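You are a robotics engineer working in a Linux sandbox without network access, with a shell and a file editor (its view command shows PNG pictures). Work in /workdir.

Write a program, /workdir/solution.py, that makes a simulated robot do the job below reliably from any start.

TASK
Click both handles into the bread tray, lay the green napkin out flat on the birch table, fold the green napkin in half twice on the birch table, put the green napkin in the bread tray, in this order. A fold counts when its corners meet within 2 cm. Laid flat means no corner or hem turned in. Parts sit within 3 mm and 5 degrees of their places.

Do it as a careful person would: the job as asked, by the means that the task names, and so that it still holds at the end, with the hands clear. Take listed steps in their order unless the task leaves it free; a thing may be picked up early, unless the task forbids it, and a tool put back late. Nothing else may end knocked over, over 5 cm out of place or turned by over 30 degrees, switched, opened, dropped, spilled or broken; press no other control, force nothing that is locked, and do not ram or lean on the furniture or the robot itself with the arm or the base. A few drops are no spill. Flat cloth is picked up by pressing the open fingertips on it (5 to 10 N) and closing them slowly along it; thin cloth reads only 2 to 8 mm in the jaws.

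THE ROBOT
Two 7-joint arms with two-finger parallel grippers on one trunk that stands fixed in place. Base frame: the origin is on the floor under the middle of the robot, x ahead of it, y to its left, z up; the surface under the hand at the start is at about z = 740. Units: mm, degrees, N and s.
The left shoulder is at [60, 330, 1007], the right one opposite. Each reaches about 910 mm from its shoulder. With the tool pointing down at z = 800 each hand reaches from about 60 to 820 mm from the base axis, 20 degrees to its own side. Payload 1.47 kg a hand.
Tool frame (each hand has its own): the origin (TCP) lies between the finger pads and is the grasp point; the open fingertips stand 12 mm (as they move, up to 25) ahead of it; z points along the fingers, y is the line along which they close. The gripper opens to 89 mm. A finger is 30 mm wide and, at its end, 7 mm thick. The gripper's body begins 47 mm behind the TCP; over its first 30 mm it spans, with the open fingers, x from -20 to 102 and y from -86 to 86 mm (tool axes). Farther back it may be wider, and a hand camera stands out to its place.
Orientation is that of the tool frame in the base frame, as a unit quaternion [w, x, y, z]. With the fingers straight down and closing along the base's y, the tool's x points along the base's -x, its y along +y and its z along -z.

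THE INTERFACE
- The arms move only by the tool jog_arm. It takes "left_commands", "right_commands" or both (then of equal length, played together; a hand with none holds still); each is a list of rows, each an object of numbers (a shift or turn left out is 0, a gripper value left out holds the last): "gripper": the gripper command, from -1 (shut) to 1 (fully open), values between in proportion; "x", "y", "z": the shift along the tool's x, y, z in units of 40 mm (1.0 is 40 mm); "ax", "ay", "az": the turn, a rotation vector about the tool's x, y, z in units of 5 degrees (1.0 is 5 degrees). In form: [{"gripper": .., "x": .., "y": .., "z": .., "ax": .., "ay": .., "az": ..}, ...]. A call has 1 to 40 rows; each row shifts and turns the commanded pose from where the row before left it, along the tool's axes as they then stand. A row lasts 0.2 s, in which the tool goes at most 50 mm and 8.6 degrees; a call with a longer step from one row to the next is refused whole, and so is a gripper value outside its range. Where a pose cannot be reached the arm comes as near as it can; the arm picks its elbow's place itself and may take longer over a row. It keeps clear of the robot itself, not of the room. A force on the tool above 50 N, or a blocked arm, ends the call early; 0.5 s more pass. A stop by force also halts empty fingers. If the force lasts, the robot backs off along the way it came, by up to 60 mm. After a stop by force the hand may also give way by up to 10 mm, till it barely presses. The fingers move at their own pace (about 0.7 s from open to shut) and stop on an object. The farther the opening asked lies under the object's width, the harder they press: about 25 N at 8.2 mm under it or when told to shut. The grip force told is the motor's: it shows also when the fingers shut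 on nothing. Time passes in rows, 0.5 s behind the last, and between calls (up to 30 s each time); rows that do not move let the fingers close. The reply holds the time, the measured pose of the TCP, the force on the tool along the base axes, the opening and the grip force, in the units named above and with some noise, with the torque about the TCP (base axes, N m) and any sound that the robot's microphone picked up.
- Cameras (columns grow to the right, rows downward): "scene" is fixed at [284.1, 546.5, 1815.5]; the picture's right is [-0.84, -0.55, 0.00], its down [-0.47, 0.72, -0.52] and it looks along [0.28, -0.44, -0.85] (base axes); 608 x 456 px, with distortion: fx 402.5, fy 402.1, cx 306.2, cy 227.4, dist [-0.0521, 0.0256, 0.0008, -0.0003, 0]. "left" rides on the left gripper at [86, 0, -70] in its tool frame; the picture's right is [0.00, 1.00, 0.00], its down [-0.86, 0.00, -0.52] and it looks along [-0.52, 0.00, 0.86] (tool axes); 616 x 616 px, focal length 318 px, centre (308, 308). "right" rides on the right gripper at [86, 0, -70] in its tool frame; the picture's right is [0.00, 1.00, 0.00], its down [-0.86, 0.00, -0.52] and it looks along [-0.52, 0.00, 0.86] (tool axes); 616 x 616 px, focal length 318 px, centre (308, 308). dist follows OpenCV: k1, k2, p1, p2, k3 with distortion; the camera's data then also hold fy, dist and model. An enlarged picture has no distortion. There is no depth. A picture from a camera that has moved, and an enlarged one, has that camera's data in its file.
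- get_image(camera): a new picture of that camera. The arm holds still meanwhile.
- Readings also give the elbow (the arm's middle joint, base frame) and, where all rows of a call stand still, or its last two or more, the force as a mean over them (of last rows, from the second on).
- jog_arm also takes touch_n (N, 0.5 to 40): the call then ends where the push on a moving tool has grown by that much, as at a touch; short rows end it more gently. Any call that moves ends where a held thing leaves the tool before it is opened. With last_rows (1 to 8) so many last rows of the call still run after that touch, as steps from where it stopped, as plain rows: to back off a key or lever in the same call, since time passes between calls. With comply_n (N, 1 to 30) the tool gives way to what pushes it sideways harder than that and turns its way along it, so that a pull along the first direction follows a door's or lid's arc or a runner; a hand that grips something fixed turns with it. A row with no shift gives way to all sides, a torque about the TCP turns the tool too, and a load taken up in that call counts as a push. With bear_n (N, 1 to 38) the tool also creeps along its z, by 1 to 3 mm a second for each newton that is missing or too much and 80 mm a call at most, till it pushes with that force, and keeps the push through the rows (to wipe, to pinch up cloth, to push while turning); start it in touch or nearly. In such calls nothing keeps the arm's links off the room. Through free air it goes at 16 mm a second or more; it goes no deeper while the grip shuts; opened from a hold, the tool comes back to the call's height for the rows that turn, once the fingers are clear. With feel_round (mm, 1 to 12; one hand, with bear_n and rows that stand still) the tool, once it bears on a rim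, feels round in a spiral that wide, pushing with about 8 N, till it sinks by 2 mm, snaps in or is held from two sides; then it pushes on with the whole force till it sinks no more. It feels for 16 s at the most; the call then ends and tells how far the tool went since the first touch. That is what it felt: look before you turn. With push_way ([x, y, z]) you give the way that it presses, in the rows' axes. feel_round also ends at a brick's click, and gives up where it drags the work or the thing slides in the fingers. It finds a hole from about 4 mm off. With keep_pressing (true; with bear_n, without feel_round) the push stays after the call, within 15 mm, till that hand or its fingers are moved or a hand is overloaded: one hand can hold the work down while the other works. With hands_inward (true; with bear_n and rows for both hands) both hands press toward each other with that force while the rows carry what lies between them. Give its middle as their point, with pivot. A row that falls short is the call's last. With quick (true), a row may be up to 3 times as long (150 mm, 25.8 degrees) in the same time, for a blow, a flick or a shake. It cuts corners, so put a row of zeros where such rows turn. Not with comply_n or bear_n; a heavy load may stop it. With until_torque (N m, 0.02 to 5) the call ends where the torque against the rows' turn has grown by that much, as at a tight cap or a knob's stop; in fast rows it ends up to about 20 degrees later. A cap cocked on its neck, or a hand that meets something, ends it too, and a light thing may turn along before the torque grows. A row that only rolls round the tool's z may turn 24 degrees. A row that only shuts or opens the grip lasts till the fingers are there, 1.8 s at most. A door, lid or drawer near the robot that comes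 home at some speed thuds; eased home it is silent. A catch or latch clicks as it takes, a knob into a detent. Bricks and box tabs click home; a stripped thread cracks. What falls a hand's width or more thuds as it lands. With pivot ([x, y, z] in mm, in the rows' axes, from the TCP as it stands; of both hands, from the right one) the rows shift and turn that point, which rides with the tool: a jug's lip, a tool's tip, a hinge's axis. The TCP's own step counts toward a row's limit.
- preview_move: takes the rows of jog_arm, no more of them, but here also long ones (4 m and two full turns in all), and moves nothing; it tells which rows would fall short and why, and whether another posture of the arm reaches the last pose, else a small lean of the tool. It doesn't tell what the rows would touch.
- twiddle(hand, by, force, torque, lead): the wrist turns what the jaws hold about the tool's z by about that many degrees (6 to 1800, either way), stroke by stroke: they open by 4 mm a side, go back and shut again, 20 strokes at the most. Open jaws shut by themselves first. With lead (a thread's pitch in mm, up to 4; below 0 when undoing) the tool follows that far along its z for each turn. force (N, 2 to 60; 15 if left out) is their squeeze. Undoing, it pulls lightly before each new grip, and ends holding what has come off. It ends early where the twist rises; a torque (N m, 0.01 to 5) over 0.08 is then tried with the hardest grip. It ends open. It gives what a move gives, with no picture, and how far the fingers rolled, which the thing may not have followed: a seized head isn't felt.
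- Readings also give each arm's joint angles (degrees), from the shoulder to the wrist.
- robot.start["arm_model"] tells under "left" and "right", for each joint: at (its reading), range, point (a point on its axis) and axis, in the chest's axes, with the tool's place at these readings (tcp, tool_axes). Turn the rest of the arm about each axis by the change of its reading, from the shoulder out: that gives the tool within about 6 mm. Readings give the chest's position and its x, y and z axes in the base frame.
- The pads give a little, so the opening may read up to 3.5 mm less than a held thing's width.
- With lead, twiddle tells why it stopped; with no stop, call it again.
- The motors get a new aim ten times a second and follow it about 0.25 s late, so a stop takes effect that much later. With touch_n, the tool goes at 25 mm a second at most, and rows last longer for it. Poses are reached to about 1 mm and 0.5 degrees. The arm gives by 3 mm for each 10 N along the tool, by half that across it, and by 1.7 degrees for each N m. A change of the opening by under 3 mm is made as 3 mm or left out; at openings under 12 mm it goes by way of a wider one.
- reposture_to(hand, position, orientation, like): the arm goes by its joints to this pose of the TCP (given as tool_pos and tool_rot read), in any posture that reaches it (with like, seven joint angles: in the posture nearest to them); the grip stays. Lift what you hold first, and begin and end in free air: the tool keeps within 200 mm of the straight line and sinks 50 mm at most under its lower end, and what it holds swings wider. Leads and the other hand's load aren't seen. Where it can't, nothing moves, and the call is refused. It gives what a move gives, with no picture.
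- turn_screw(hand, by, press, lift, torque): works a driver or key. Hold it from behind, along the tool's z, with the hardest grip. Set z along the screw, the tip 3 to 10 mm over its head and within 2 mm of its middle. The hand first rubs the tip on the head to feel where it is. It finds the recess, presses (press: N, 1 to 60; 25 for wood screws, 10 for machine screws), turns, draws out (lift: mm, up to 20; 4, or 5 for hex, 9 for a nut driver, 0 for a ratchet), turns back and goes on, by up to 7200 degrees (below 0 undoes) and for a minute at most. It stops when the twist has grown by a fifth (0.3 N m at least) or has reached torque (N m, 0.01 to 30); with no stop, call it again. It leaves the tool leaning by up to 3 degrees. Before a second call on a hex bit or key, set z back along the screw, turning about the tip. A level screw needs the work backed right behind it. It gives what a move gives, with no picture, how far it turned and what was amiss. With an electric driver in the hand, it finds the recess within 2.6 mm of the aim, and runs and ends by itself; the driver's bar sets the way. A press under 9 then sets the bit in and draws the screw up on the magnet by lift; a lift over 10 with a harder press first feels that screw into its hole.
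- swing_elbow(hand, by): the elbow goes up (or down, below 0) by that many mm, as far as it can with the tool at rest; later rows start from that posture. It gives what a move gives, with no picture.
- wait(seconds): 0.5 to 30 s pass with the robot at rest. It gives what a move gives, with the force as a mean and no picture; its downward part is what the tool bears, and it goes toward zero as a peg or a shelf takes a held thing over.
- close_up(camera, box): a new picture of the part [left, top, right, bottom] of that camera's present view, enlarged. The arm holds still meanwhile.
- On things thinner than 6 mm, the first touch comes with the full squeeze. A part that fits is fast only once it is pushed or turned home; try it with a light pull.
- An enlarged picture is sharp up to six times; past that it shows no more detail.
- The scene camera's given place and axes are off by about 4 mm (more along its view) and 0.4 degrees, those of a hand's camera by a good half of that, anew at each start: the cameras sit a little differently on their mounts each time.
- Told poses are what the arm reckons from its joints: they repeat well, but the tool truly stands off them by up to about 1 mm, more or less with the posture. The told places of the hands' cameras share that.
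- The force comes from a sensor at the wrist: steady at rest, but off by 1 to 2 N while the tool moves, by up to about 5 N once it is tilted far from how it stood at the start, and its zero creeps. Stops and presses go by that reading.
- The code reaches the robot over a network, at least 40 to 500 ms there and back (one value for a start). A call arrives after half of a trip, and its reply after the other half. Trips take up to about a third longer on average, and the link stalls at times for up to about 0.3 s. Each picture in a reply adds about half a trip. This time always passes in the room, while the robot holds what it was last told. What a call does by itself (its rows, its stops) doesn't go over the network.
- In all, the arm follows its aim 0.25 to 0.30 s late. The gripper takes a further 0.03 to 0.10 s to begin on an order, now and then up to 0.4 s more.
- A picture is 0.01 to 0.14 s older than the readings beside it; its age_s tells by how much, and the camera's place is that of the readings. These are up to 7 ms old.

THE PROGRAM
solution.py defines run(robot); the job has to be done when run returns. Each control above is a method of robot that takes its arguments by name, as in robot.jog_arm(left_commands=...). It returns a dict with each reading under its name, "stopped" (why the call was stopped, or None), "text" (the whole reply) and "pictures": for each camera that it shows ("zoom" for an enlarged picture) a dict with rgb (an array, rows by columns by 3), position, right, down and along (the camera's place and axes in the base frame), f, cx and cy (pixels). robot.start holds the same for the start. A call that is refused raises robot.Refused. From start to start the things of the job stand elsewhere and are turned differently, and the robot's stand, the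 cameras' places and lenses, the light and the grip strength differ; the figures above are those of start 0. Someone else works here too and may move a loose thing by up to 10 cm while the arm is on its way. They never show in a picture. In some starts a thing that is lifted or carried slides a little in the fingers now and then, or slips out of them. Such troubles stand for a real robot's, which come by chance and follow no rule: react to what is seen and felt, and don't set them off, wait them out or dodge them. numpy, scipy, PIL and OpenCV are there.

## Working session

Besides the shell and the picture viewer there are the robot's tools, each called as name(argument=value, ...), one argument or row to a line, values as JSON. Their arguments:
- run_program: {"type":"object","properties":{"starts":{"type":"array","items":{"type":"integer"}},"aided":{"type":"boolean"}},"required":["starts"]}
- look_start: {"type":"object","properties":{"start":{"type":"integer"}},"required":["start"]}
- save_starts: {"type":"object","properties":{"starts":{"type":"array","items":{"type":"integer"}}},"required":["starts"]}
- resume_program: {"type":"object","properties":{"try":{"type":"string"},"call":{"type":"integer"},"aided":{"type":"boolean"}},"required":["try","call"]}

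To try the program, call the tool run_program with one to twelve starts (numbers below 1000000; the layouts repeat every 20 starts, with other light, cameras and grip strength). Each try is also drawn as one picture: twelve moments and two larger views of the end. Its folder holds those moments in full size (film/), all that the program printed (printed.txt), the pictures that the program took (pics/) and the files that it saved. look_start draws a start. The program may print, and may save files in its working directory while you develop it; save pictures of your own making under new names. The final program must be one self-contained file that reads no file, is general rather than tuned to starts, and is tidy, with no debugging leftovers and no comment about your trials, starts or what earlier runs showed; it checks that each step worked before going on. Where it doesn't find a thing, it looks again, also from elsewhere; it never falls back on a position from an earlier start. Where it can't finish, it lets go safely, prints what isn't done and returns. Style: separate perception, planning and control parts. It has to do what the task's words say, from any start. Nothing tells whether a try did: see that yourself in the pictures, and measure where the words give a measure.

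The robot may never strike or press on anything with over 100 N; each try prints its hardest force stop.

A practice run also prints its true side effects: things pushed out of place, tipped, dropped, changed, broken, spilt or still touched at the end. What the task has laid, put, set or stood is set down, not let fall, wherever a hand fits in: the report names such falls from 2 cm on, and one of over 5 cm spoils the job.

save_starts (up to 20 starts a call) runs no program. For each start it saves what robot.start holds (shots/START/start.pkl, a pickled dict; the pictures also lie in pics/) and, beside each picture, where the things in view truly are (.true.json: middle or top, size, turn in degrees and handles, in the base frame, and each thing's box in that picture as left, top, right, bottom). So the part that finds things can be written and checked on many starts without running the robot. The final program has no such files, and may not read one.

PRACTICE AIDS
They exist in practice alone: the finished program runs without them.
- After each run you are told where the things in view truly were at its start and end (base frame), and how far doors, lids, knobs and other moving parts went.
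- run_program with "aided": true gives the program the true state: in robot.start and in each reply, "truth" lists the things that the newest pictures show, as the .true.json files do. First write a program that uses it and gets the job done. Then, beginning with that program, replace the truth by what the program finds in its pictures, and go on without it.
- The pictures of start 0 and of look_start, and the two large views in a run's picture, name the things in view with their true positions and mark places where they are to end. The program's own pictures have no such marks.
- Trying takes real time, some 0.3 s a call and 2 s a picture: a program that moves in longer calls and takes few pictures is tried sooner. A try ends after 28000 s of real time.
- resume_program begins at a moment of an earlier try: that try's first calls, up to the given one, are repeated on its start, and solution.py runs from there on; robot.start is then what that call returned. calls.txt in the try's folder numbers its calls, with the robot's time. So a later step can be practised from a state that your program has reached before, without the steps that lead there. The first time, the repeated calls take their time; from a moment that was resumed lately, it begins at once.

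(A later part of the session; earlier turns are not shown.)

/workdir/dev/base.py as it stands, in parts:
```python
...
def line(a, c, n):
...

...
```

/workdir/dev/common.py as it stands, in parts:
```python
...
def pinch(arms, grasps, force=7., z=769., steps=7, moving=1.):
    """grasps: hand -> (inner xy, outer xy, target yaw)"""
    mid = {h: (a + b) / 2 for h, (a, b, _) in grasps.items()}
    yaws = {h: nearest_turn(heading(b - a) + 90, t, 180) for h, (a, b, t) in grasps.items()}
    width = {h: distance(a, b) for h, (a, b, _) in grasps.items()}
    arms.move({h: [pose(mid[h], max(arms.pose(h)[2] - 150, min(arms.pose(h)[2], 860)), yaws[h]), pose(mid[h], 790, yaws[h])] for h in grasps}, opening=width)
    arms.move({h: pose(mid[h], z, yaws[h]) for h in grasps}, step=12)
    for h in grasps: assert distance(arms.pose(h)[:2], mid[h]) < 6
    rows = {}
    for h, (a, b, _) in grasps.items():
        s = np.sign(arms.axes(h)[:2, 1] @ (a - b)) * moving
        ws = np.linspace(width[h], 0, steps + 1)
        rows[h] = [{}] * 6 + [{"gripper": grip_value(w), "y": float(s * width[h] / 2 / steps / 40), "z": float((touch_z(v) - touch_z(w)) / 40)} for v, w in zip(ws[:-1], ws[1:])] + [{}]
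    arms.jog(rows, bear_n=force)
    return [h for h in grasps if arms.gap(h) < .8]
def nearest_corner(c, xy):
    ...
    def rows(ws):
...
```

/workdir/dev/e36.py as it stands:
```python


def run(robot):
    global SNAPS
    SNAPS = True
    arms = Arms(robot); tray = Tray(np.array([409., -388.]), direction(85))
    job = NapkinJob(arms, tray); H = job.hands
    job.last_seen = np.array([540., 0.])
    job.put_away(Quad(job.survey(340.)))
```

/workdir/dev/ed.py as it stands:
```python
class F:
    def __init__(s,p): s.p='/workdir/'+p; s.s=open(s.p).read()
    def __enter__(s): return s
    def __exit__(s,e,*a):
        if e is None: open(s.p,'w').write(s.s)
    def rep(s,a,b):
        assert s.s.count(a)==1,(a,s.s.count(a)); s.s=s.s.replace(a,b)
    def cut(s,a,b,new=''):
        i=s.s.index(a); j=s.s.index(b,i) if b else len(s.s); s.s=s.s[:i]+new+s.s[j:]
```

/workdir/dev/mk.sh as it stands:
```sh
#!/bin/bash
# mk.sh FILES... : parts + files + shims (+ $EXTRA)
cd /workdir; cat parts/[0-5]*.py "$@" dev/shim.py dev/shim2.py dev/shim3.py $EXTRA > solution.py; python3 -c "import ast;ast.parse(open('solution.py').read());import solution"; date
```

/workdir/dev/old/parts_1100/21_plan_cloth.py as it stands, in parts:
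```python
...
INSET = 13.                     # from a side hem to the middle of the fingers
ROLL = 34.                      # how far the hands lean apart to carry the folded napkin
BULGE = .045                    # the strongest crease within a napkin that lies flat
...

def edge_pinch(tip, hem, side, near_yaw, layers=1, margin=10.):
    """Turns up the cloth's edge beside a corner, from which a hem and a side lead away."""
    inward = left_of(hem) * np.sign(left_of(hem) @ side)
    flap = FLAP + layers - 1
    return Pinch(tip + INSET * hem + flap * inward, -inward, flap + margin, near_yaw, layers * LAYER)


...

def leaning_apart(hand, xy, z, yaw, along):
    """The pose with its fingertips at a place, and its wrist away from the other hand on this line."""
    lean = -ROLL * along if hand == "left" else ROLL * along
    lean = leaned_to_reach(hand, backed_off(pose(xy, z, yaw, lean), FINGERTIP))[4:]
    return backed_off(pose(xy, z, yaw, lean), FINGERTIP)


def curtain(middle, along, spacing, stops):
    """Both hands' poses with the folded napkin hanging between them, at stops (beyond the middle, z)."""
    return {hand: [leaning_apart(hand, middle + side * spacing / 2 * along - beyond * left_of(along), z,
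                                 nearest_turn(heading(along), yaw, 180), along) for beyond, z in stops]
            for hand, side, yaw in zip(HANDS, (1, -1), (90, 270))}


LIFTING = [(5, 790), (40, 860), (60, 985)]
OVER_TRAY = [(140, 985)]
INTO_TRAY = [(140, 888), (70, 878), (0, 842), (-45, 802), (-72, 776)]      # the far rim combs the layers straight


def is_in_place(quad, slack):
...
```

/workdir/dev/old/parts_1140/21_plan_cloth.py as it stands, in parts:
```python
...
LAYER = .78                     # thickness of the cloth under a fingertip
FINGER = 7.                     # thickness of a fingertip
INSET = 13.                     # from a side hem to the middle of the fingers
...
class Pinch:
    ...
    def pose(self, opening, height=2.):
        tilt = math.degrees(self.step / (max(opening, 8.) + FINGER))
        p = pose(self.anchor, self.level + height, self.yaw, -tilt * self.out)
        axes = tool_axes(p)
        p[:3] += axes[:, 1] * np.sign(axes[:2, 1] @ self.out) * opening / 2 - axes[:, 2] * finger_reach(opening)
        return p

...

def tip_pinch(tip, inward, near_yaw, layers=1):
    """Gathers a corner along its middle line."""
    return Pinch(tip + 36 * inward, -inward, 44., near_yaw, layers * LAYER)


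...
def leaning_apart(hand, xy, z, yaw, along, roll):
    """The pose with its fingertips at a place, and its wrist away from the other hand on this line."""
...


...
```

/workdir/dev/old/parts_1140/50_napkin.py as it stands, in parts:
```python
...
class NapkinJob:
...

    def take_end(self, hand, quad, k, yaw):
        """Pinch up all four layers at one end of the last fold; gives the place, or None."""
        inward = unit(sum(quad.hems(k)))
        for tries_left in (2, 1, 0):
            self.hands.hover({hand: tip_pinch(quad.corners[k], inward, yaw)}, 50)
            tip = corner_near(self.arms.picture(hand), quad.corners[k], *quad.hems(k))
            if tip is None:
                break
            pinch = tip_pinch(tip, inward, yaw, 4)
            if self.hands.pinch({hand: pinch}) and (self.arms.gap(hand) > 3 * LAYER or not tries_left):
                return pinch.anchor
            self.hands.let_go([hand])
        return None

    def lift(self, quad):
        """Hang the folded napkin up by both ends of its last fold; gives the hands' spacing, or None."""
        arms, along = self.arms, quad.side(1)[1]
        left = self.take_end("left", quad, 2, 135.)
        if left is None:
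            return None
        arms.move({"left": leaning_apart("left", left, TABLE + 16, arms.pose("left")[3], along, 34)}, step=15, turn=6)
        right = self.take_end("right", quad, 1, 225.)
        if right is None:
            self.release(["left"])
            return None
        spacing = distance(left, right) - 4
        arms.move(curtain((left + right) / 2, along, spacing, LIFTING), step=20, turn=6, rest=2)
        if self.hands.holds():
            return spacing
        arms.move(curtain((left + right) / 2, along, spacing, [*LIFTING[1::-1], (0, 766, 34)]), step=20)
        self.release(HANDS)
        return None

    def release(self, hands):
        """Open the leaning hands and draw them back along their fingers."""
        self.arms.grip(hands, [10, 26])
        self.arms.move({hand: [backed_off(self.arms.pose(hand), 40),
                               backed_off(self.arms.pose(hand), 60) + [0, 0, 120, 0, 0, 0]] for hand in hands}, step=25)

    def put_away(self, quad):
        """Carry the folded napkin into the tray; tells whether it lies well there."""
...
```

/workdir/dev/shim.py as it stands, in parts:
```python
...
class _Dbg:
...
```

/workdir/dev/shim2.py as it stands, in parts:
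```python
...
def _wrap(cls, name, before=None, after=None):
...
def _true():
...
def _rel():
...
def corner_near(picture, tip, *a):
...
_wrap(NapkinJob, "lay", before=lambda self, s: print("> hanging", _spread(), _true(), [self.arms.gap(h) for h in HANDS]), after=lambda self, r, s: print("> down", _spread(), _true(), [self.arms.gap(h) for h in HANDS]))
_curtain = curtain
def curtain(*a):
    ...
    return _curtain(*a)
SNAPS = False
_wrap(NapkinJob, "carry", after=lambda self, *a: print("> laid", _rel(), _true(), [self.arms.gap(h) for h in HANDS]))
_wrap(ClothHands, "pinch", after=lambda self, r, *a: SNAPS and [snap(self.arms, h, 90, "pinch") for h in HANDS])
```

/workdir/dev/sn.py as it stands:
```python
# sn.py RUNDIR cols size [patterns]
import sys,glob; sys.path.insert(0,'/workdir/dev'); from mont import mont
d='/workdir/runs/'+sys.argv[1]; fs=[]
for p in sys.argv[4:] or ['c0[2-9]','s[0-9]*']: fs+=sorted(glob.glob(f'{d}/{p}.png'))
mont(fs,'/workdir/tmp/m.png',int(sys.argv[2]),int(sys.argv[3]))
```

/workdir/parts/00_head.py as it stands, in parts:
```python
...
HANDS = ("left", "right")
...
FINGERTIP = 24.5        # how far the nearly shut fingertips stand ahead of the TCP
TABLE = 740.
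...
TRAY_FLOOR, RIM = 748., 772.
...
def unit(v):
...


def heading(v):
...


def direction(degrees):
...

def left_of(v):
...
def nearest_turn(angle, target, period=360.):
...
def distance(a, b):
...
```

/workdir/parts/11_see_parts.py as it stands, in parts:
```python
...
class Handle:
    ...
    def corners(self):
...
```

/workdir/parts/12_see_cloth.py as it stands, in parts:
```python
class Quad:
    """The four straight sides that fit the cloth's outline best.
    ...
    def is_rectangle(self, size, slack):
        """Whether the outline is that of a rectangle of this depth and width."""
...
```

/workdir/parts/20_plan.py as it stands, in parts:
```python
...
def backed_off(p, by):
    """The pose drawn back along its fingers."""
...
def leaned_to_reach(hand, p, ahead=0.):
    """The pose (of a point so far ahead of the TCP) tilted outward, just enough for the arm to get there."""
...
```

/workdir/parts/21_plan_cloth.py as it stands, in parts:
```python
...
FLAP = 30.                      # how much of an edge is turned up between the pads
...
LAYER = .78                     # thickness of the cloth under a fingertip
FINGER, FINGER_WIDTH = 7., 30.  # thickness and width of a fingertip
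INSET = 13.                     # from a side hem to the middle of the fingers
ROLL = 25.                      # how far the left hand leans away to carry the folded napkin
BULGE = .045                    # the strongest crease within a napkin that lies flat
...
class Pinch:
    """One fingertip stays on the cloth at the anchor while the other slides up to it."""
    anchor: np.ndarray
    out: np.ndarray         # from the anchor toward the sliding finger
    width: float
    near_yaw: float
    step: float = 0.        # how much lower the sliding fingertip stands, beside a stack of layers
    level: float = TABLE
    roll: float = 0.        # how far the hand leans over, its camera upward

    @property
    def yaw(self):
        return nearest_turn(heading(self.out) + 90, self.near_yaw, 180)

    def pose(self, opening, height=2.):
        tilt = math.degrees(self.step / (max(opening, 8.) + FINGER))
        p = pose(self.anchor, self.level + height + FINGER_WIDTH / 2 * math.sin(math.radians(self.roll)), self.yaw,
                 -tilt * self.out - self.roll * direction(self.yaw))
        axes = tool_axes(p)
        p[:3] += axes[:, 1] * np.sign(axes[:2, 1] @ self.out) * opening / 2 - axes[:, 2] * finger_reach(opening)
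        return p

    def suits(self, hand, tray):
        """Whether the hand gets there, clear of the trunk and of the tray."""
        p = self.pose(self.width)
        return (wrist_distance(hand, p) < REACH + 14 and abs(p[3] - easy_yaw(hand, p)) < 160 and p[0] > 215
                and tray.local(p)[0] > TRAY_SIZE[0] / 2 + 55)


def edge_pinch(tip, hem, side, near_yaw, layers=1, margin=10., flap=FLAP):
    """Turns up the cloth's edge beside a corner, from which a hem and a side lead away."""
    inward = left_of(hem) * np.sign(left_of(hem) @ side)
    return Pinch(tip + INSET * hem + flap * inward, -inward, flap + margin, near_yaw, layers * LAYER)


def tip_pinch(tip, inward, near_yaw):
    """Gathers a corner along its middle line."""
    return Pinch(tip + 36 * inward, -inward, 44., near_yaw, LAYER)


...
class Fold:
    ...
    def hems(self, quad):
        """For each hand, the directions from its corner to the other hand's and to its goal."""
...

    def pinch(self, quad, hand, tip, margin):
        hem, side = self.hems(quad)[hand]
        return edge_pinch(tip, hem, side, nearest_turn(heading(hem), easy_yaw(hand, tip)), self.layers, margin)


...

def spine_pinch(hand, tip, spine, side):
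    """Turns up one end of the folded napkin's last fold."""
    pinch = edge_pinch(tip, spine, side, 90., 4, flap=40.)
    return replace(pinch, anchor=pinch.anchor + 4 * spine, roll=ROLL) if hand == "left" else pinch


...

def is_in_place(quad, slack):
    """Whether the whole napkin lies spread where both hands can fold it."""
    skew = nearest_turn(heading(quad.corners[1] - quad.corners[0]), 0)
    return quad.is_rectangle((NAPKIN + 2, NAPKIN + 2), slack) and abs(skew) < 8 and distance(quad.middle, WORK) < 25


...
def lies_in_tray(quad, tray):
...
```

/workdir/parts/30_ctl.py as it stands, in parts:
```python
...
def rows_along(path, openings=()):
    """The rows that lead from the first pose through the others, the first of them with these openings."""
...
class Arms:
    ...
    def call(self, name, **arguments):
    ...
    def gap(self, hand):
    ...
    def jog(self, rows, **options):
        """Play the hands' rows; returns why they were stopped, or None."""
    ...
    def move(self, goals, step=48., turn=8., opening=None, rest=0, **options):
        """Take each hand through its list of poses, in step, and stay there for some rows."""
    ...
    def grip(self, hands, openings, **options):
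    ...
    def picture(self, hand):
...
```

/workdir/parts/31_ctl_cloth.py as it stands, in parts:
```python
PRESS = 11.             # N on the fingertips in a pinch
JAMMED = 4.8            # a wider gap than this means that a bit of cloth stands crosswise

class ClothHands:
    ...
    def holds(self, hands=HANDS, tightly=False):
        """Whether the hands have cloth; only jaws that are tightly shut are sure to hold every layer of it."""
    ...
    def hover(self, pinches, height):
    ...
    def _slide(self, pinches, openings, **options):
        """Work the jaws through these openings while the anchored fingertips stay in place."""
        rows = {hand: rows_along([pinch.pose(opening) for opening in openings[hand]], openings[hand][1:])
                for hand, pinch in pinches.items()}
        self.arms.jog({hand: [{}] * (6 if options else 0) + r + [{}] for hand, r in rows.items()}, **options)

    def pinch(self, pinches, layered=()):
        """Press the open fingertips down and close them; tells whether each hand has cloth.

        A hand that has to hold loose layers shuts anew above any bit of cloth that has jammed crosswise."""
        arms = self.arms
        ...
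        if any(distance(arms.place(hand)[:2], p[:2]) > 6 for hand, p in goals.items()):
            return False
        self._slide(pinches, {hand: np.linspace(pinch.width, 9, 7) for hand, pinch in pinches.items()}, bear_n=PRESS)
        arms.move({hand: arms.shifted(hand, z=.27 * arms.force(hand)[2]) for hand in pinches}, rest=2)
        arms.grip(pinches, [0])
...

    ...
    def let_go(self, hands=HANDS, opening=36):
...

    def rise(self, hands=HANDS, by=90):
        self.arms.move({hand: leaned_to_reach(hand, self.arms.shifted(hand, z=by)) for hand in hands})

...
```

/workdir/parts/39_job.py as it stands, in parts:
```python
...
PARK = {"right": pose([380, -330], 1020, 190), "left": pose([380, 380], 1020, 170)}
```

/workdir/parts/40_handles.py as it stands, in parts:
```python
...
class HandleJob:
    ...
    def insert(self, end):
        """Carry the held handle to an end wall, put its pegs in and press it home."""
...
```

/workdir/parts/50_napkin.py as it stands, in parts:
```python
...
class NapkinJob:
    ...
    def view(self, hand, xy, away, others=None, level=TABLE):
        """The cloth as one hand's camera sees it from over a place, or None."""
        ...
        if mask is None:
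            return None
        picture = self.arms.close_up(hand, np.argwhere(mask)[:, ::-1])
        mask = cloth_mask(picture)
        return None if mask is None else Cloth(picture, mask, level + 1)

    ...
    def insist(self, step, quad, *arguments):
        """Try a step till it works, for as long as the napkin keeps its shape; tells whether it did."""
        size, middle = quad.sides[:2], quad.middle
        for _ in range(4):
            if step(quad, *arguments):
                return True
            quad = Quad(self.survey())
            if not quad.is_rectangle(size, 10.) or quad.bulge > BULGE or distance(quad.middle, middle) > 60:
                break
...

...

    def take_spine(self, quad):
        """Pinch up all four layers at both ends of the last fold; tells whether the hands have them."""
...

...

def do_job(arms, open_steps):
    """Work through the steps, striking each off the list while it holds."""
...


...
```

View /workdir/tmp/m.png

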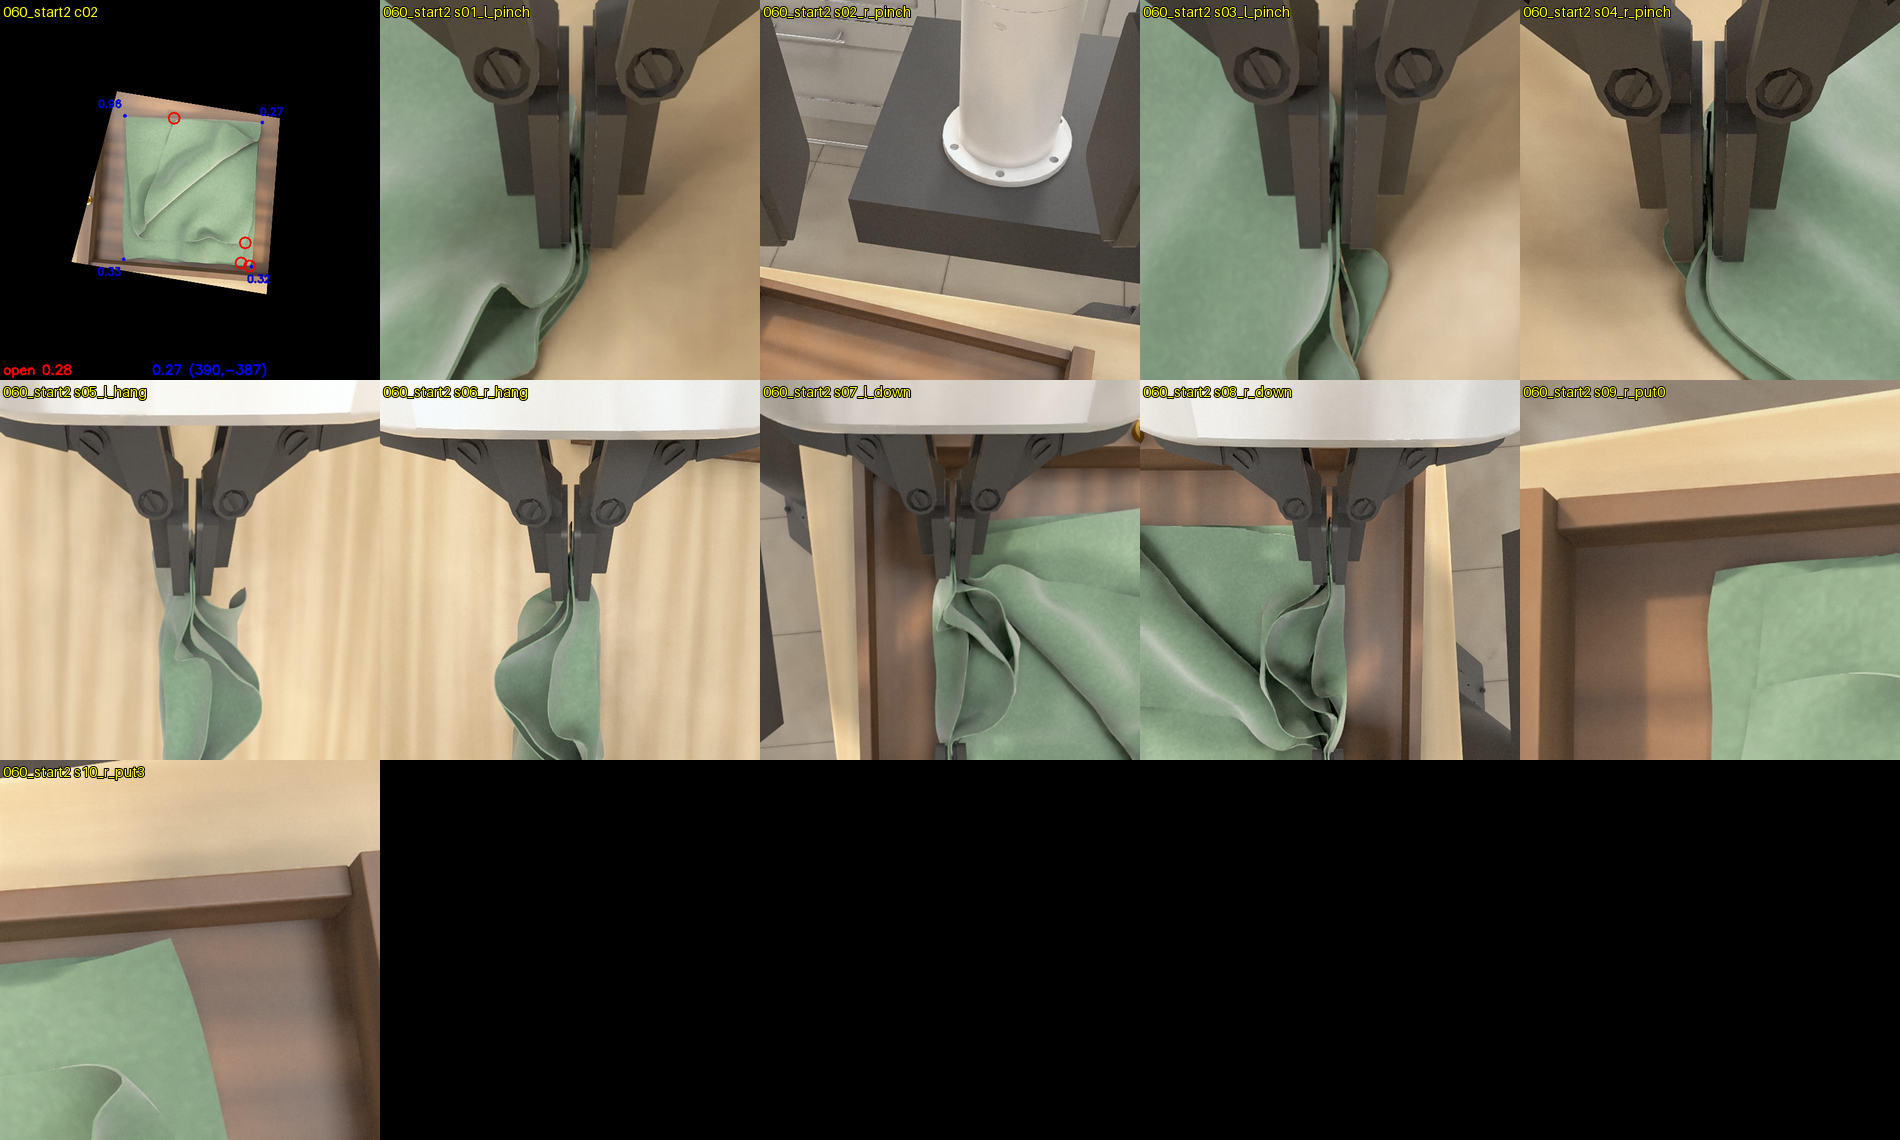

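```bash
cd /workdir && grep "^    #" runs/060_start2/log.txt | sed -n 2,16p | cut -c1-250; cat dev/shim.py | head -50
```

```text
    #4 t=370.4 jog_arm  | l [619.5, 72.9, 811.7, 134.8, -0.8, -0.8] F[-0.4, -0.1, -0.2] M[0.01, -0.06, -0.01] g43.7/0
    #6 t=372.8 jog_arm  | l [620.2, 72.8, 767.1, 135.4, -2.1, -2.2] F[-0.6, -0.2, 0.0] M[0.03, -0.08, 0.0] g43.7/0
    #7 t=376.3 jog_arm {'bear_n': 11.0} | l [615.2, 64.2, 765.0, 135.3, -7.2, -7.7] F[0.6, 3.7, 11.3] M[0.04, -0.07, -0.02] g6.3/2
    #8 t=377.7 jog_arm  | l [612.5, 62.1, 765.2, 135.5, -7.2, -7.9] F[1.1, 0.7, 6.4] M[-0.01, -0.1, 0.01] g5.5/0
    #9 t=379.0 jog_arm  | l [611.5, 61.1, 765.2, 135.5, -7.3, -8.1] F[0.3, -0.0, 6.5] M[-0.04, -0.08, 0.02] g3.0/22
    #12 t=382.0 jog_arm  | l [602.1, 72.0, 771.2, 135.6, -0.4, -33.5] F[-0.6, 0.7, -0.2] M[-0.12, -0.08, 0.05] g3.0/23
    #13 t=385.0 jog_arm  | r [621.3, -86.4, 811.2, 225.2, -0.8, 0.5] F[0.2, -0.3, -0.5] M[0.05, 0.02, 0.01] g43.7/0
    #15 t=387.4 jog_arm  | r [631.6, -78.8, 767.3, 225.2, -2.4, 2.5] F[-0.4, -0.3, -0.5] M[0.04, -0.06, 0.01] g43.7/0
    #16 t=390.9 jog_arm {'bear_n': 11.0} | r [626.5, -68.9, 766.4, 225.2, -7.2, 8.1] F[3.5, -2.2, 9.5] M[-0.1, 0.03, 0.07] g9.2/2
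    #17 t=392.3 jog_arm  | r [624.8, -68.3, 766.6, 225.2, -7.0, 8.3] F[3.4, -0.6, 6.9] M[-0.06, 0.03, 0.07] g9.2/1
    #18 t=398.3 jog_arm  | r [623.0, -67.0, 766.4, 225.6, -7.4, 8.1] F[0.7, -0.4, 7.5] M[0.05, 0.04, 0.03] g3.0/10
    #19 t=401.0 jog_arm  | r [623.0, -66.3, 767.8, 225.8, -7.4, 8.2] F[-0.1, -0.1, 1.3] M[0.05, 0.01, 0.0] g2.2/18
    #22 t=407.3 jog_arm  | l [549.0, 69.1, 1005.3, 90.6, -0.1, -34.3] F[-1.0, 0.7, -0.6] M[-0.14, -0.09, 0.08] g3.0/23 | r [549.2, -74.6, 999.2, 270.1, -0.7, 33.7] F[-0.1, -0.3, -0.4] M[0.1, 0.11, 0.05] g2.2/18
    #25 t=412.6 jog_arm  | l [525.2, -325.4, 1002.4, 85.1, 0.0, -37.7] F[-0.2, 0.6, -0.7] M[-0.13, -0.06, 0.07] g3.0/23 | r [513.4, -468.9, 1004.9, 265.3, 3.0, 33.8] F[-0.1, -0.7, -0.7] M[0.1, 0.01, 0.01] g2.2/17
    #26 t=417.9 jog_arm  | l [346.2, -311.6, 796.1, 85.1, -2.9, -34.1] F[-0.9, 0.6, -0.4] M[-0.11, -0.1, 0.1] g3.0/23 | r [333.9, -451.1, 796.9, 264.9, 3.0, 34.0] F[0.1, -1.0, -0.6] M[0.18, 0.03, 0.04] g2.2/18


# ---- development shim
import sys, time, pickle, traceback
class _Dbg:
    n = 0
    truth = None
    arms = None
def _truth(name):
    return [t for t in (_Dbg.truth or []) if t["name"] == name]
_call = Arms.call
def _logged(self, name, **a):
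    _Dbg.arms = self
    _Dbg.calls = getattr(_Dbg, "calls", 0) + 1
    r = _call(self, name, **a)
    if r.get("truth") is not None: _Dbg.truth = r["truth"]
    if name not in ("get_image", "close_up", "preview_move"):
        extra = [l for l in r["text"].split("\n") if not l.startswith(("left_", "right_", "chest", "time", "left joints", "right joints"))]
        hs = [h for h in HANDS if h + "_commands" in a or a.get("hand") == h] or HANDS
        print("    #%d t=%.1f %s %s" % (_Dbg.calls, r["time"], name, {k: v for k, v in a.items() if "commands" not in k} or ""),
              *["| %s %s F%s M%s g%.1f/%.0f" % (h[0], np.round(self.pose(h), 1).tolist(), np.round(self.force(h), 1).tolist(), r[h + "_moment"], self.gap(h), r[h + "_gripper_force"]) for h in hs], *extra)
    return r
Arms.call = _logged
def draw_cloth(c, name, truth=None, marks=()):
    S = .8; half = 250
    g = np.arange(-half, half, S); m = c.middle
    X, Y = np.meshgrid(m[0] - g, m[1] - g, indexing="ij")
    uv = c.picture.pixels(np.dstack([X, Y, np.full_like(X, c.level)])).astype(np.float32)
    im = cv2.remap((255 * (c.picture.rgb / 255.) ** .7).astype(np.uint8), uv[..., 0], uv[..., 1], cv2.INTER_CUBIC)
    px = lambda q: (int((m[1] - q[1] + half) / S), int((m[0] - q[0] + half) / S))
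    for k in c.corners:
        cv2.circle(im, px(k.tip), 3, (0, 0, 255), -1)
        cv2.putText(im, "%.2f" % k.clean, px(k.tip - 22 * k.inward + [-4, 20]), 0, .55, (0, 0, 200), 2)
    if truth:
        for k, q in enumerate(truth["own_corners"]):
            u = px(c.picture.on_level(c.picture.pixels(q), c.level))
            cv2.circle(im, u, 9, (255, 0, 0), 2)
        cv2.putText(im, "open %.2f" % truth["lies_open"], (5, im.shape[0] - 10), 0, .7, (255, 0, 0), 2)
    cv2.putText(im, "%.2f (%d,%d)" % (c.area / NAPKIN ** 2, *m), (250, im.shape[0] - 10), 0, .7, (0, 0, 255), 2)
    for q in marks: cv2.drawMarker(im, px(q), (255, 255, 0), 0, 14, 2)
    cv2.imwrite(name, im[..., ::-1])
_pinit = Picture.__init__
def _pkeep(self, data):
    _pinit(self, data); self.data = data
Picture.__init__ = _pkeep
def note_cloth(c, tag=""):
    _Dbg.n += 1
    t = (_truth("green napkin") or [None])[0]
    name = "c%02d" % _Dbg.n
    pickle.dump((c.picture.data, t, c.level), open(name + ".pkl", "wb"))
```

```bash
cd /workdir && python3 - <<'EOF'
import sys; sys.path.insert(0,'dev')
from ed import F
with F('parts/21_plan_cloth.py') as f:
    f.rep('ROLL = 25.                      # how far the left hand leans away to carry the folded napkin',
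          'ROLL = 34.                      # how far the hands lean apart to carry the folded napkin')
    f.rep('''    roll: float = 0.        # how far the hand leans over, its camera upward
''','')
    f.rep('''        p = pose(self.anchor, self.level + height + FINGER_WIDTH / 2 * math.sin(math.radians(self.roll)), self.yaw,
                 -tilt * self.out - self.roll * direction(self.yaw))
''','''        p = pose(self.anchor, self.level + height, self.yaw, -tilt * self.out)
''')
    f.rep('FINGER, FINGER_WIDTH = 7., 30.  # thickness and width of a fingertip','FINGER = 7.                     # thickness of a fingertip')
    f.rep('def edge_pinch(tip, hem, side, near_yaw, layers=1, margin=10., flap=FLAP):','def edge_pinch(tip, hem, side, near_yaw, layers=1, margin=10.):')
    f.rep('flap * inward, -inward, flap + margin,','FLAP * inward, -inward, FLAP + margin,')
    f.rep('def tip_pinch(tip, inward, near_yaw):','def tip_pinch(tip, inward, near_yaw, layers=1):')
    f.rep('44., near_yaw, LAYER)','44., near_yaw, layers * LAYER)')
    f.cut('def spine_pinch','def is_in_place','''def leaning_apart(hand, xy, z, yaw, along):
    """The pose with its fingertips at a place, and its wrist away from the other hand on this line."""
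    lean = -ROLL * along if hand == "left" else ROLL * along
    return backed_off(leaned_to_reach(hand, pose(xy, z, yaw, lean), FINGERTIP), FINGERTIP)


def curtain(middle, along, spacing, stops):
    """Both hands' poses with the folded napkin hanging between them, at stops (beyond the middle, z)."""
    return {hand: [leaning_apart(hand, middle + side * spacing / 2 * along - beyond * left_of(along), z,
                                 nearest_turn(heading(along), yaw, 180), along) for beyond, z in stops]
            for hand, side, yaw in zip(HANDS, (1, -1), (90, 270))}


LIFTING = [(5, 790), (40, 860), (60, 985)]
OVER_TRAY = [(140, 985)]
INTO_TRAY = [(140, 888), (70, 878), (0, 842), (-45, 802), (-72, 776)]      # the far rim combs the layers straight


''')
with F('parts/31_ctl_cloth.py') as f:
    f.cut('        rows = {hand: rows_along([pinch','    def pinch(','''        rows = {}
        for hand, pinch in pinches.items():
            path = [pinch.pose(opening) for opening in openings[hand]]
            rows[hand] = rows_along(path + path[-1:] * ARM_LAG, [None] * ARM_LAG + list(openings[hand][1:]))
        self.arms.jog({hand: [{}] * (6 if options else 0) + r for hand, r in rows.items()}, **options)

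''')
    f.rep('JAMMED = 4.8 ','ARM_LAG = 2             # rows by which the arm follows its orders later than the fingers do\nJAMMED = 4.8 ')
with F('parts/50_napkin.py') as f:
    f.cut('    def take_spine','def do_job','''    def take_end(self, hand, quad, k, yaw):
        """Pinch up all four layers at one end of the last fold; gives the place, or None."""
        inward = unit(sum(quad.hems(k)))
        self.hands.hover({hand: tip_pinch(quad.corners[k], inward, yaw)}, 50)
        tip = corner_near(self.arms.picture(hand), quad.corners[k], *quad.hems(k))
        if tip is not None:
            pinch = tip_pinch(tip, inward, yaw, 4)
            if self.hands.pinch({hand: pinch}, [hand]) and self.arms.gap(hand) > 3 * LAYER:
                return pinch.anchor
        self.hands.let_go([hand])
        return None

    def lift(self, quad):
        """Hang the folded napkin up by both ends of its last fold; gives the hands' spacing, or None."""
        arms, along = self.arms, unit(quad.corners[3] - quad.corners[0])
        left = self.take_end("left", quad, 3, 45.)
        if left is None:
            return None
        arms.move({"left": leaning_apart("left", left, TABLE + 16, arms.pose("left")[3], along)}, step=15, turn=6)
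        right = self.take_end("right", quad, 0, 315.)
        if right is None:
            self.hands.withdraw(["left"])
            return None
        middle, spacing = (left + right) / 2, distance(left, right) - 4
        arms.move(curtain(middle, along, spacing, LIFTING), step=20, turn=6, rest=2)
        if self.hands.holds():
            return spacing
        arms.move(curtain(middle, along, spacing, [*LIFTING[1::-1], (0, 766)]), step=20)
        self.hands.withdraw()
        return None

    def put_away(self, quad):
        """Carry the folded napkin into the tray; tells whether it lies well there."""
        arms, tray = self.arms, self.tray
        spacing = self.insist(self.lift, quad)
        if not spacing:
            return False
        arms.move(curtain(tray.middle, tray.along, spacing, OVER_TRAY), step=30, rest=3)
        arms.move(curtain(tray.middle, tray.along, spacing, INTO_TRAY), step=16, rest=1)
        self.hands.withdraw()
        self.last_seen = tray.middle
        cloth = self.view("right", tray.middle, 380., {"left": PARK["left"]}, TRAY_FLOOR + 2)
        return cloth is not None and lies_in_tray(Quad(cloth), tray)


''')
    f.rep('''for as long as the napkin keeps its shape; tells whether it did."""''','''for as long as the napkin keeps its shape; gives its result, or None."""''')
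    f.rep('''            if step(quad, *arguments):
                return True
''','''            result = step(quad, *arguments)
            if result:
                return result
''')
    f.rep('''> 60:
                break
        return False''','''> 60:
                break
        return None''')
with F('parts/31_ctl_cloth.py') as f:
    f.rep('''    def rise(self''','''    def withdraw(self, hands=HANDS):
        """Open the leaning hands and draw them back along their fingers."""
        arms = self.arms
        arms.grip(hands, [10, 26])
        arms.move({hand: [backed_off(arms.pose(hand), 40), backed_off(arms.pose(hand), 60) + [0, 0, 120, 0, 0, 0]]
                   for hand in hands}, step=25)

    def rise(self''')
s=open('dev/shim2.py').read()
a=s.index('_curtain = curtain'); b=s.index('SNAPS = False')
s=s[:a]+'''def _say(tag):
    print("> " + tag, _rel().replace(", ", ","), _true() and _true()[0], [_Dbg.arms.gap(h) for h in HANDS])
_wrap(NapkinJob, "take_end", after=lambda self, r, hand, *a: (self.arms.call("get_image", camera=hand), _say("end " + hand)))
_wrap(NapkinJob, "lift", before=lambda self, q: _say("before"))
'''+s[b:]
s=s.replace('''_wrap(NapkinJob, "carry", after=lambda self, *a: print("> laid", _rel(), _true(), [self.arms.gap(h) for h in HANDS]))\n''','')
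s=s.replace('(self.arms.call("get_image", camera=hand), _say("end " + hand))','_say("end " + hand)')
open('dev/shim2.py','w').write(s)
EOF
sed -i 's/SNAPS = True/SNAPS = False/' dev/e36.py; bash dev/mk.sh dev/e36.py
```

```text
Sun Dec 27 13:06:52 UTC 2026
```

resume_program(
  try="058_start2",
  call=165,
  aided=true,
)

```text
start 2: the program ran to its end; ended at 397 s after 16 calls; force stops 0; side effects: none; picture: runs/061_start2/film.png
truly, at the start (base frame, mm): bread tray middle [408.0, -388.0, 756.0], turned -95.0 degrees; brass handle middle [631.0, -459.0, 779.0], turned -175.0 degrees; brass handle middle [620.0, -339.0, 779.0], turned -175.0 degrees; green napkin middle [501.0, 321.0, 761.0], its own corners [[408.0, 286.0, 741.0], [465.0, 387.0, 741.0], [472.0, 339.0, 752.0], [552.0, 218.0, 741.0]], 21% lying open; birch table top [646.0, -330.0, 740.0], turned -90.0 degrees; bread tray top [408.0, -388.0, 748.0], turned -95.0 degrees
truly, at the end (base frame, mm): bread tray middle [409.0, -388.0, 756.0], turned -95.0 degrees; brass handle middle [398.0, -516.0, 785.0], turned -95.0 degrees; brass handle middle [419.0, -260.0, 785.0], turned -94.0 degrees; green napkin middle [544.0, -8.0, 743.0], its own corners [[637.0, -84.0, 742.0], [625.0, -86.0, 755.0], [629.0, -94.0, 741.0], [632.0, -90.0, 741.0]], 25% lying open; birch table top [646.0, -330.0, 740.0], turned -90.0 degrees; bread tray top [409.0, -388.0, 748.0], turned -95.0 degrees; handle block middle [625.0, -399.0, 753.0], turned -85.0 degrees
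real 129 s; ! put False t=394 18 [[-12,-2,13],[-8,-10,-1],[-5,-6,-1]]
```

```bash
cd /workdir; cat runs/061_start2/log.txt | cut -c1-160 | tail -34; python3 dev/sn.py 061_start2 5 500
```

```text
    #1 t=366.9 jog_arm  | l [486.2, 37.3, 990.8, 145.7, 12.3, -8.4] F[-0.3, 0.4, -0.3] M[-0.07, -0.06, -0.02] g88.8/0 | r [380.4, -329.5, 1019.6, 190.4, 0.0, -0
c01 left area 0.26 true [[638, -86, 741], [626, -92, 757], [629, -94, 741], [632, -90, 741]] 0.26
q  t=366 [[450, -95], [632, -95], [630, 83], [456, 84]] sides [182. 178. 173. 180.] gaps [3. 5. 1. 5.] waves [1. 3. 1. 2.] cr [18. 61. 19. 22.] bulge 22
> put_away
> before 21 [[-12,-6,16],[-9,-8,0],[-6,-4,0]] [638, -86, 741] [88.8, 69.6]
    #4 t=372.2 jog_arm  | l [465.5, 74.5, 812.1, 43.6, 0.4, -0.6] F[-1.1, 0.1, 0.2] M[-0.02, -0.16, -0.01] g43.7/0
> corner [456.4  84.1] -> [464.7  91. ] true [[638, -86, 741], [626, -92, 757], [629, -94, 741], [632, -90, 741]]
    #6 t=374.6 jog_arm  | l [473.9, 82.0, 766.8, 43.9, 2.5, -2.8] F[-0.3, 0.0, 0.3] M[-0.03, -0.07, 0.0] g43.7/0
    #7 t=378.7 jog_arm {'bear_n': 11.0} | l [483.9, 71.2, 765.7, 43.8, 7.9, -8.1] F[-3.5, 3.1, 9.3] M[0.0, 0.14, -0.04] g9.6/2
    #8 t=380.1 jog_arm  | l [484.0, 70.9, 765.7, 43.9, 8.0, -8.2] F[-1.1, 1.1, 3.9] M[-0.08, 0.01, -0.02] g9.2/2
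    #9 t=386.0 jog_arm  | l [484.6, 70.4, 766.0, 43.9, 8.1, -8.2] F[-0.2, 0.3, 3.3] M[-0.09, -0.07, -0.01] g3.0/10
    #10 t=388.0 jog_arm  | l [484.3, 71.1, 765.3, 43.9, 7.9, -8.3] F[-0.6, -0.0, 2.7] M[-0.09, -0.11, -0.01] g2.2/16
> pinched True {'l': ([490.0, 65.0], 134, 2.2)} jam []
    #11 t=389.7 jog_arm  | l [484.6, 71.2, 765.8, 43.9, 7.7, -8.3] F[0.0, -0.2, 2.5] M[0.0, -0.06, -0.02] g35.9/0
    #12 t=391.1 jog_arm  | l [483.1, 71.1, 854.3, 43.9, 7.8, -8.2] F[-0.3, 0.5, -0.3] M[-0.08, -0.05, -0.02] g35.5/0
> end left 18 [[-12,-2,13],[-8,-10,-1],[-5,-6,-1]] [637, -84, 742] [35.5, 69.6]
    #13 t=394.6 jog_arm  | l [489.1, 29.8, 1191.0, 145.3, 12.3, -8.5] F[-0.4, 0.5, -0.3] M[-0.09, -0.08, -0.01] g88.8/0 | r [380.6, -329.6, 1019.6, 189.9, -0.1,
c02 left area 0.25 true [[637, -84, 742], [625, -86, 755], [629, -94, 741], [632, -90, 741]] 0.25
q  t=394 [[448, -96], [630, -92], [621, 90], [457, 79]] sides [182. 182. 164. 175.] gaps [ 5.  4.  3. 11.] waves [2. 3. 2. 3.] cr [17. 58. 20. 22.] bulge 21
! put False t=394 18 [[-12,-2,13],[-8,-10,-1],[-5,-6,-1]]
```

View /workdir/tmp/m.png

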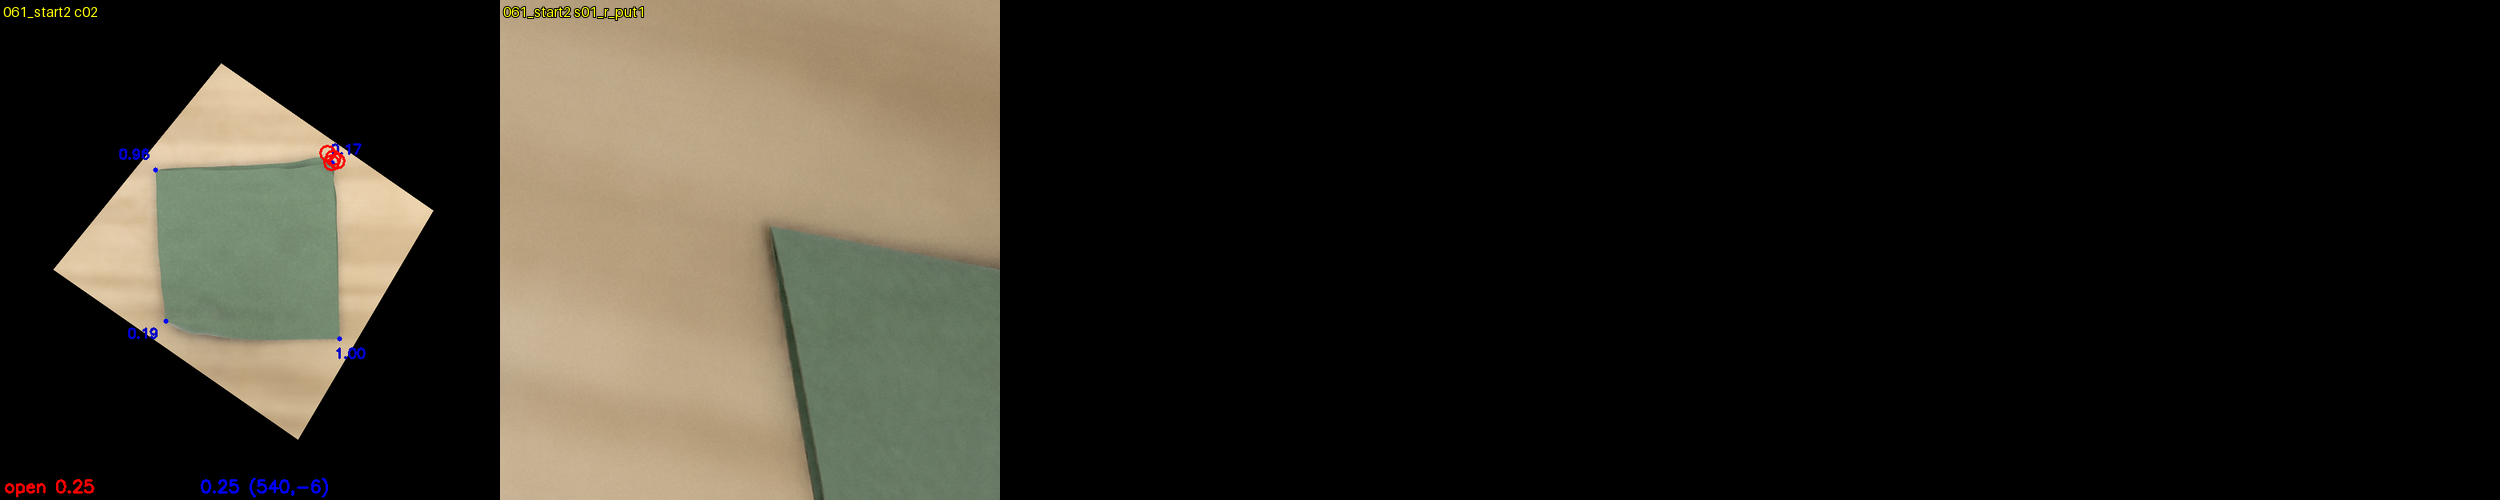

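```bash
cd /workdir && python3 - <<'EOF'
import sys; sys.path.insert(0,'dev')
from ed import F
with F('parts/50_napkin.py') as f:
    f.cut('        inward = unit(sum(quad.hems(k)))\n        self.hands.hover({hand: tip_pinch','    def lift','''        pinch = tip_pinch(quad.corners[k], unit(sum(quad.hems(k))), yaw, 4)
        self.hands.hover({hand: pinch}, 50)
        still_there = corner_near(self.arms.picture(hand), quad.corners[k], *quad.hems(k)) is not None
        if still_there and self.hands.pinch({hand: pinch}, [hand]):
            return pinch.anchor
        self.hands.let_go([hand])
        return None

''')
    f.rep('quad.is_rectangle(size, 10.) or','quad.is_rectangle(size, 12.) or')
EOF
cat >> dev/shim2.py <<'EOF'
_wrap(NapkinJob, "lift", after=lambda self, r, q: _say("lifted"))
_wrap(ClothHands, "withdraw", before=lambda self, *a: _say("laid"))
EOF
bash dev/mk.sh dev/e36.py
```

```text
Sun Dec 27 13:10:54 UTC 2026
```

resume_program(
  try="058_start2",
  call=165,
  aided=true,
)

```text
start 2: the program ran to its end; ended at 423 s after 25 calls; force stops 0; side effects: none; picture: runs/062_start2/film.png
truly, at the start (base frame, mm): bread tray middle [408.0, -388.0, 756.0], turned -95.0 degrees; brass handle middle [631.0, -459.0, 779.0], turned -175.0 degrees; brass handle middle [620.0, -339.0, 779.0], turned -175.0 degrees; green napkin middle [501.0, 321.0, 761.0], its own corners [[408.0, 286.0, 741.0], [465.0, 387.0, 741.0], [472.0, 339.0, 752.0], [552.0, 218.0, 741.0]], 21% lying open; birch table top [646.0, -330.0, 740.0], turned -90.0 degrees; bread tray top [408.0, -388.0, 748.0], turned -95.0 degrees
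truly, at the end (base frame, mm): bread tray middle [409.0, -388.0, 756.0], turned -95.0 degrees; brass handle middle [398.0, -516.0, 785.0], turned -95.0 degrees; brass handle middle [419.0, -260.0, 785.0], turned -94.0 degrees; green napkin middle [395.0, -381.0, 752.0], its own corners [[482.0, -464.0, 749.0], [475.0, -461.0, 764.0], [470.0, -473.0, 749.0], [480.0, -465.0, 749.0]], 25% lying open; birch table top [646.0, -330.0, 740.0], turned -90.0 degrees; bread tray top [409.0, -388.0, 748.0], turned -95.0 degrees; handle block middle [625.0, -399.0, 753.0], turned -85.0 degrees
real 394 s; ! put True t=421 20 [[-7,3,15],[-12,-9,0],[-2,-1,0]]
```

```bash
cd /workdir; grep -v "^    #" runs/062_start2/log.txt | cut -c1-160 | tail -34; python3 dev/sn.py 062_start2 2 600
```

```text
c01 left area 0.26 true [[638, -86, 741], [626, -92, 757], [629, -94, 741], [632, -90, 741]] 0.26
q  t=366 [[450, -96], [631, -95], [629, 82], [456, 84]] sides [182. 178. 173. 179.] gaps [3. 5. 1. 5.] waves [1. 3. 1. 2.] cr [18. 58. 19. 22.] bulge 21
> put_away
> before 21 [[-12,-6,16],[-9,-8,0],[-6,-4,0]] [638, -86, 741] [88.8, 69.6]
> corner [456.   83.6] -> [464.8  90.5] true [[638, -86, 741], [626, -92, 757], [629, -94, 741], [632, -90, 741]]
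> pinched True {'l': ([481.0, 58.0], 134, 3.3)} jam []
> end left 18 [[-10,-4,15],[-8,-7,0],[-6,-4,0]] [636, -84, 741] [3.3, 69.6]
> corner [449.7 -95.7] -> [461.7 -95.7] true [[636, -83, 742], [626, -86, 756], [628, -90, 741], [630, -86, 741]]
> pinched True {'r': ([476.0, -71.0], -136, 3.7)} jam []
> end right 17 [[-11,-4,12],[-7,-5,-1],[-5,-2,-1]] [632, -86, 742] [3.0, 3.7]
> lifted 25 [[14,1,9],[-6,-14,8],[-9,-3,1]] [541, -69, 816] [3.0, 3.3]
> laid 19 [[-7,3,14],[-12,-9,0],[-3,-1,0]] [481, -464, 749] [3.0, 3.3]
c02 right area 0.26 true [[482, -464, 749], [475, -461, 764], [470, -473, 749], [480, -465, 749]] 0.25
q  t=421 [[297, -463], [481, -476], [481, -290], [310, -290]] sides [185. 186. 171. 173.] gaps [ 7. 11.  1.  9.] waves [2. 0. 4. 4.] cr [23. 83. 22. 27.] bulge 
! put True t=421 20 [[-7,3,15],[-12,-9,0],[-2,-1,0]]
```

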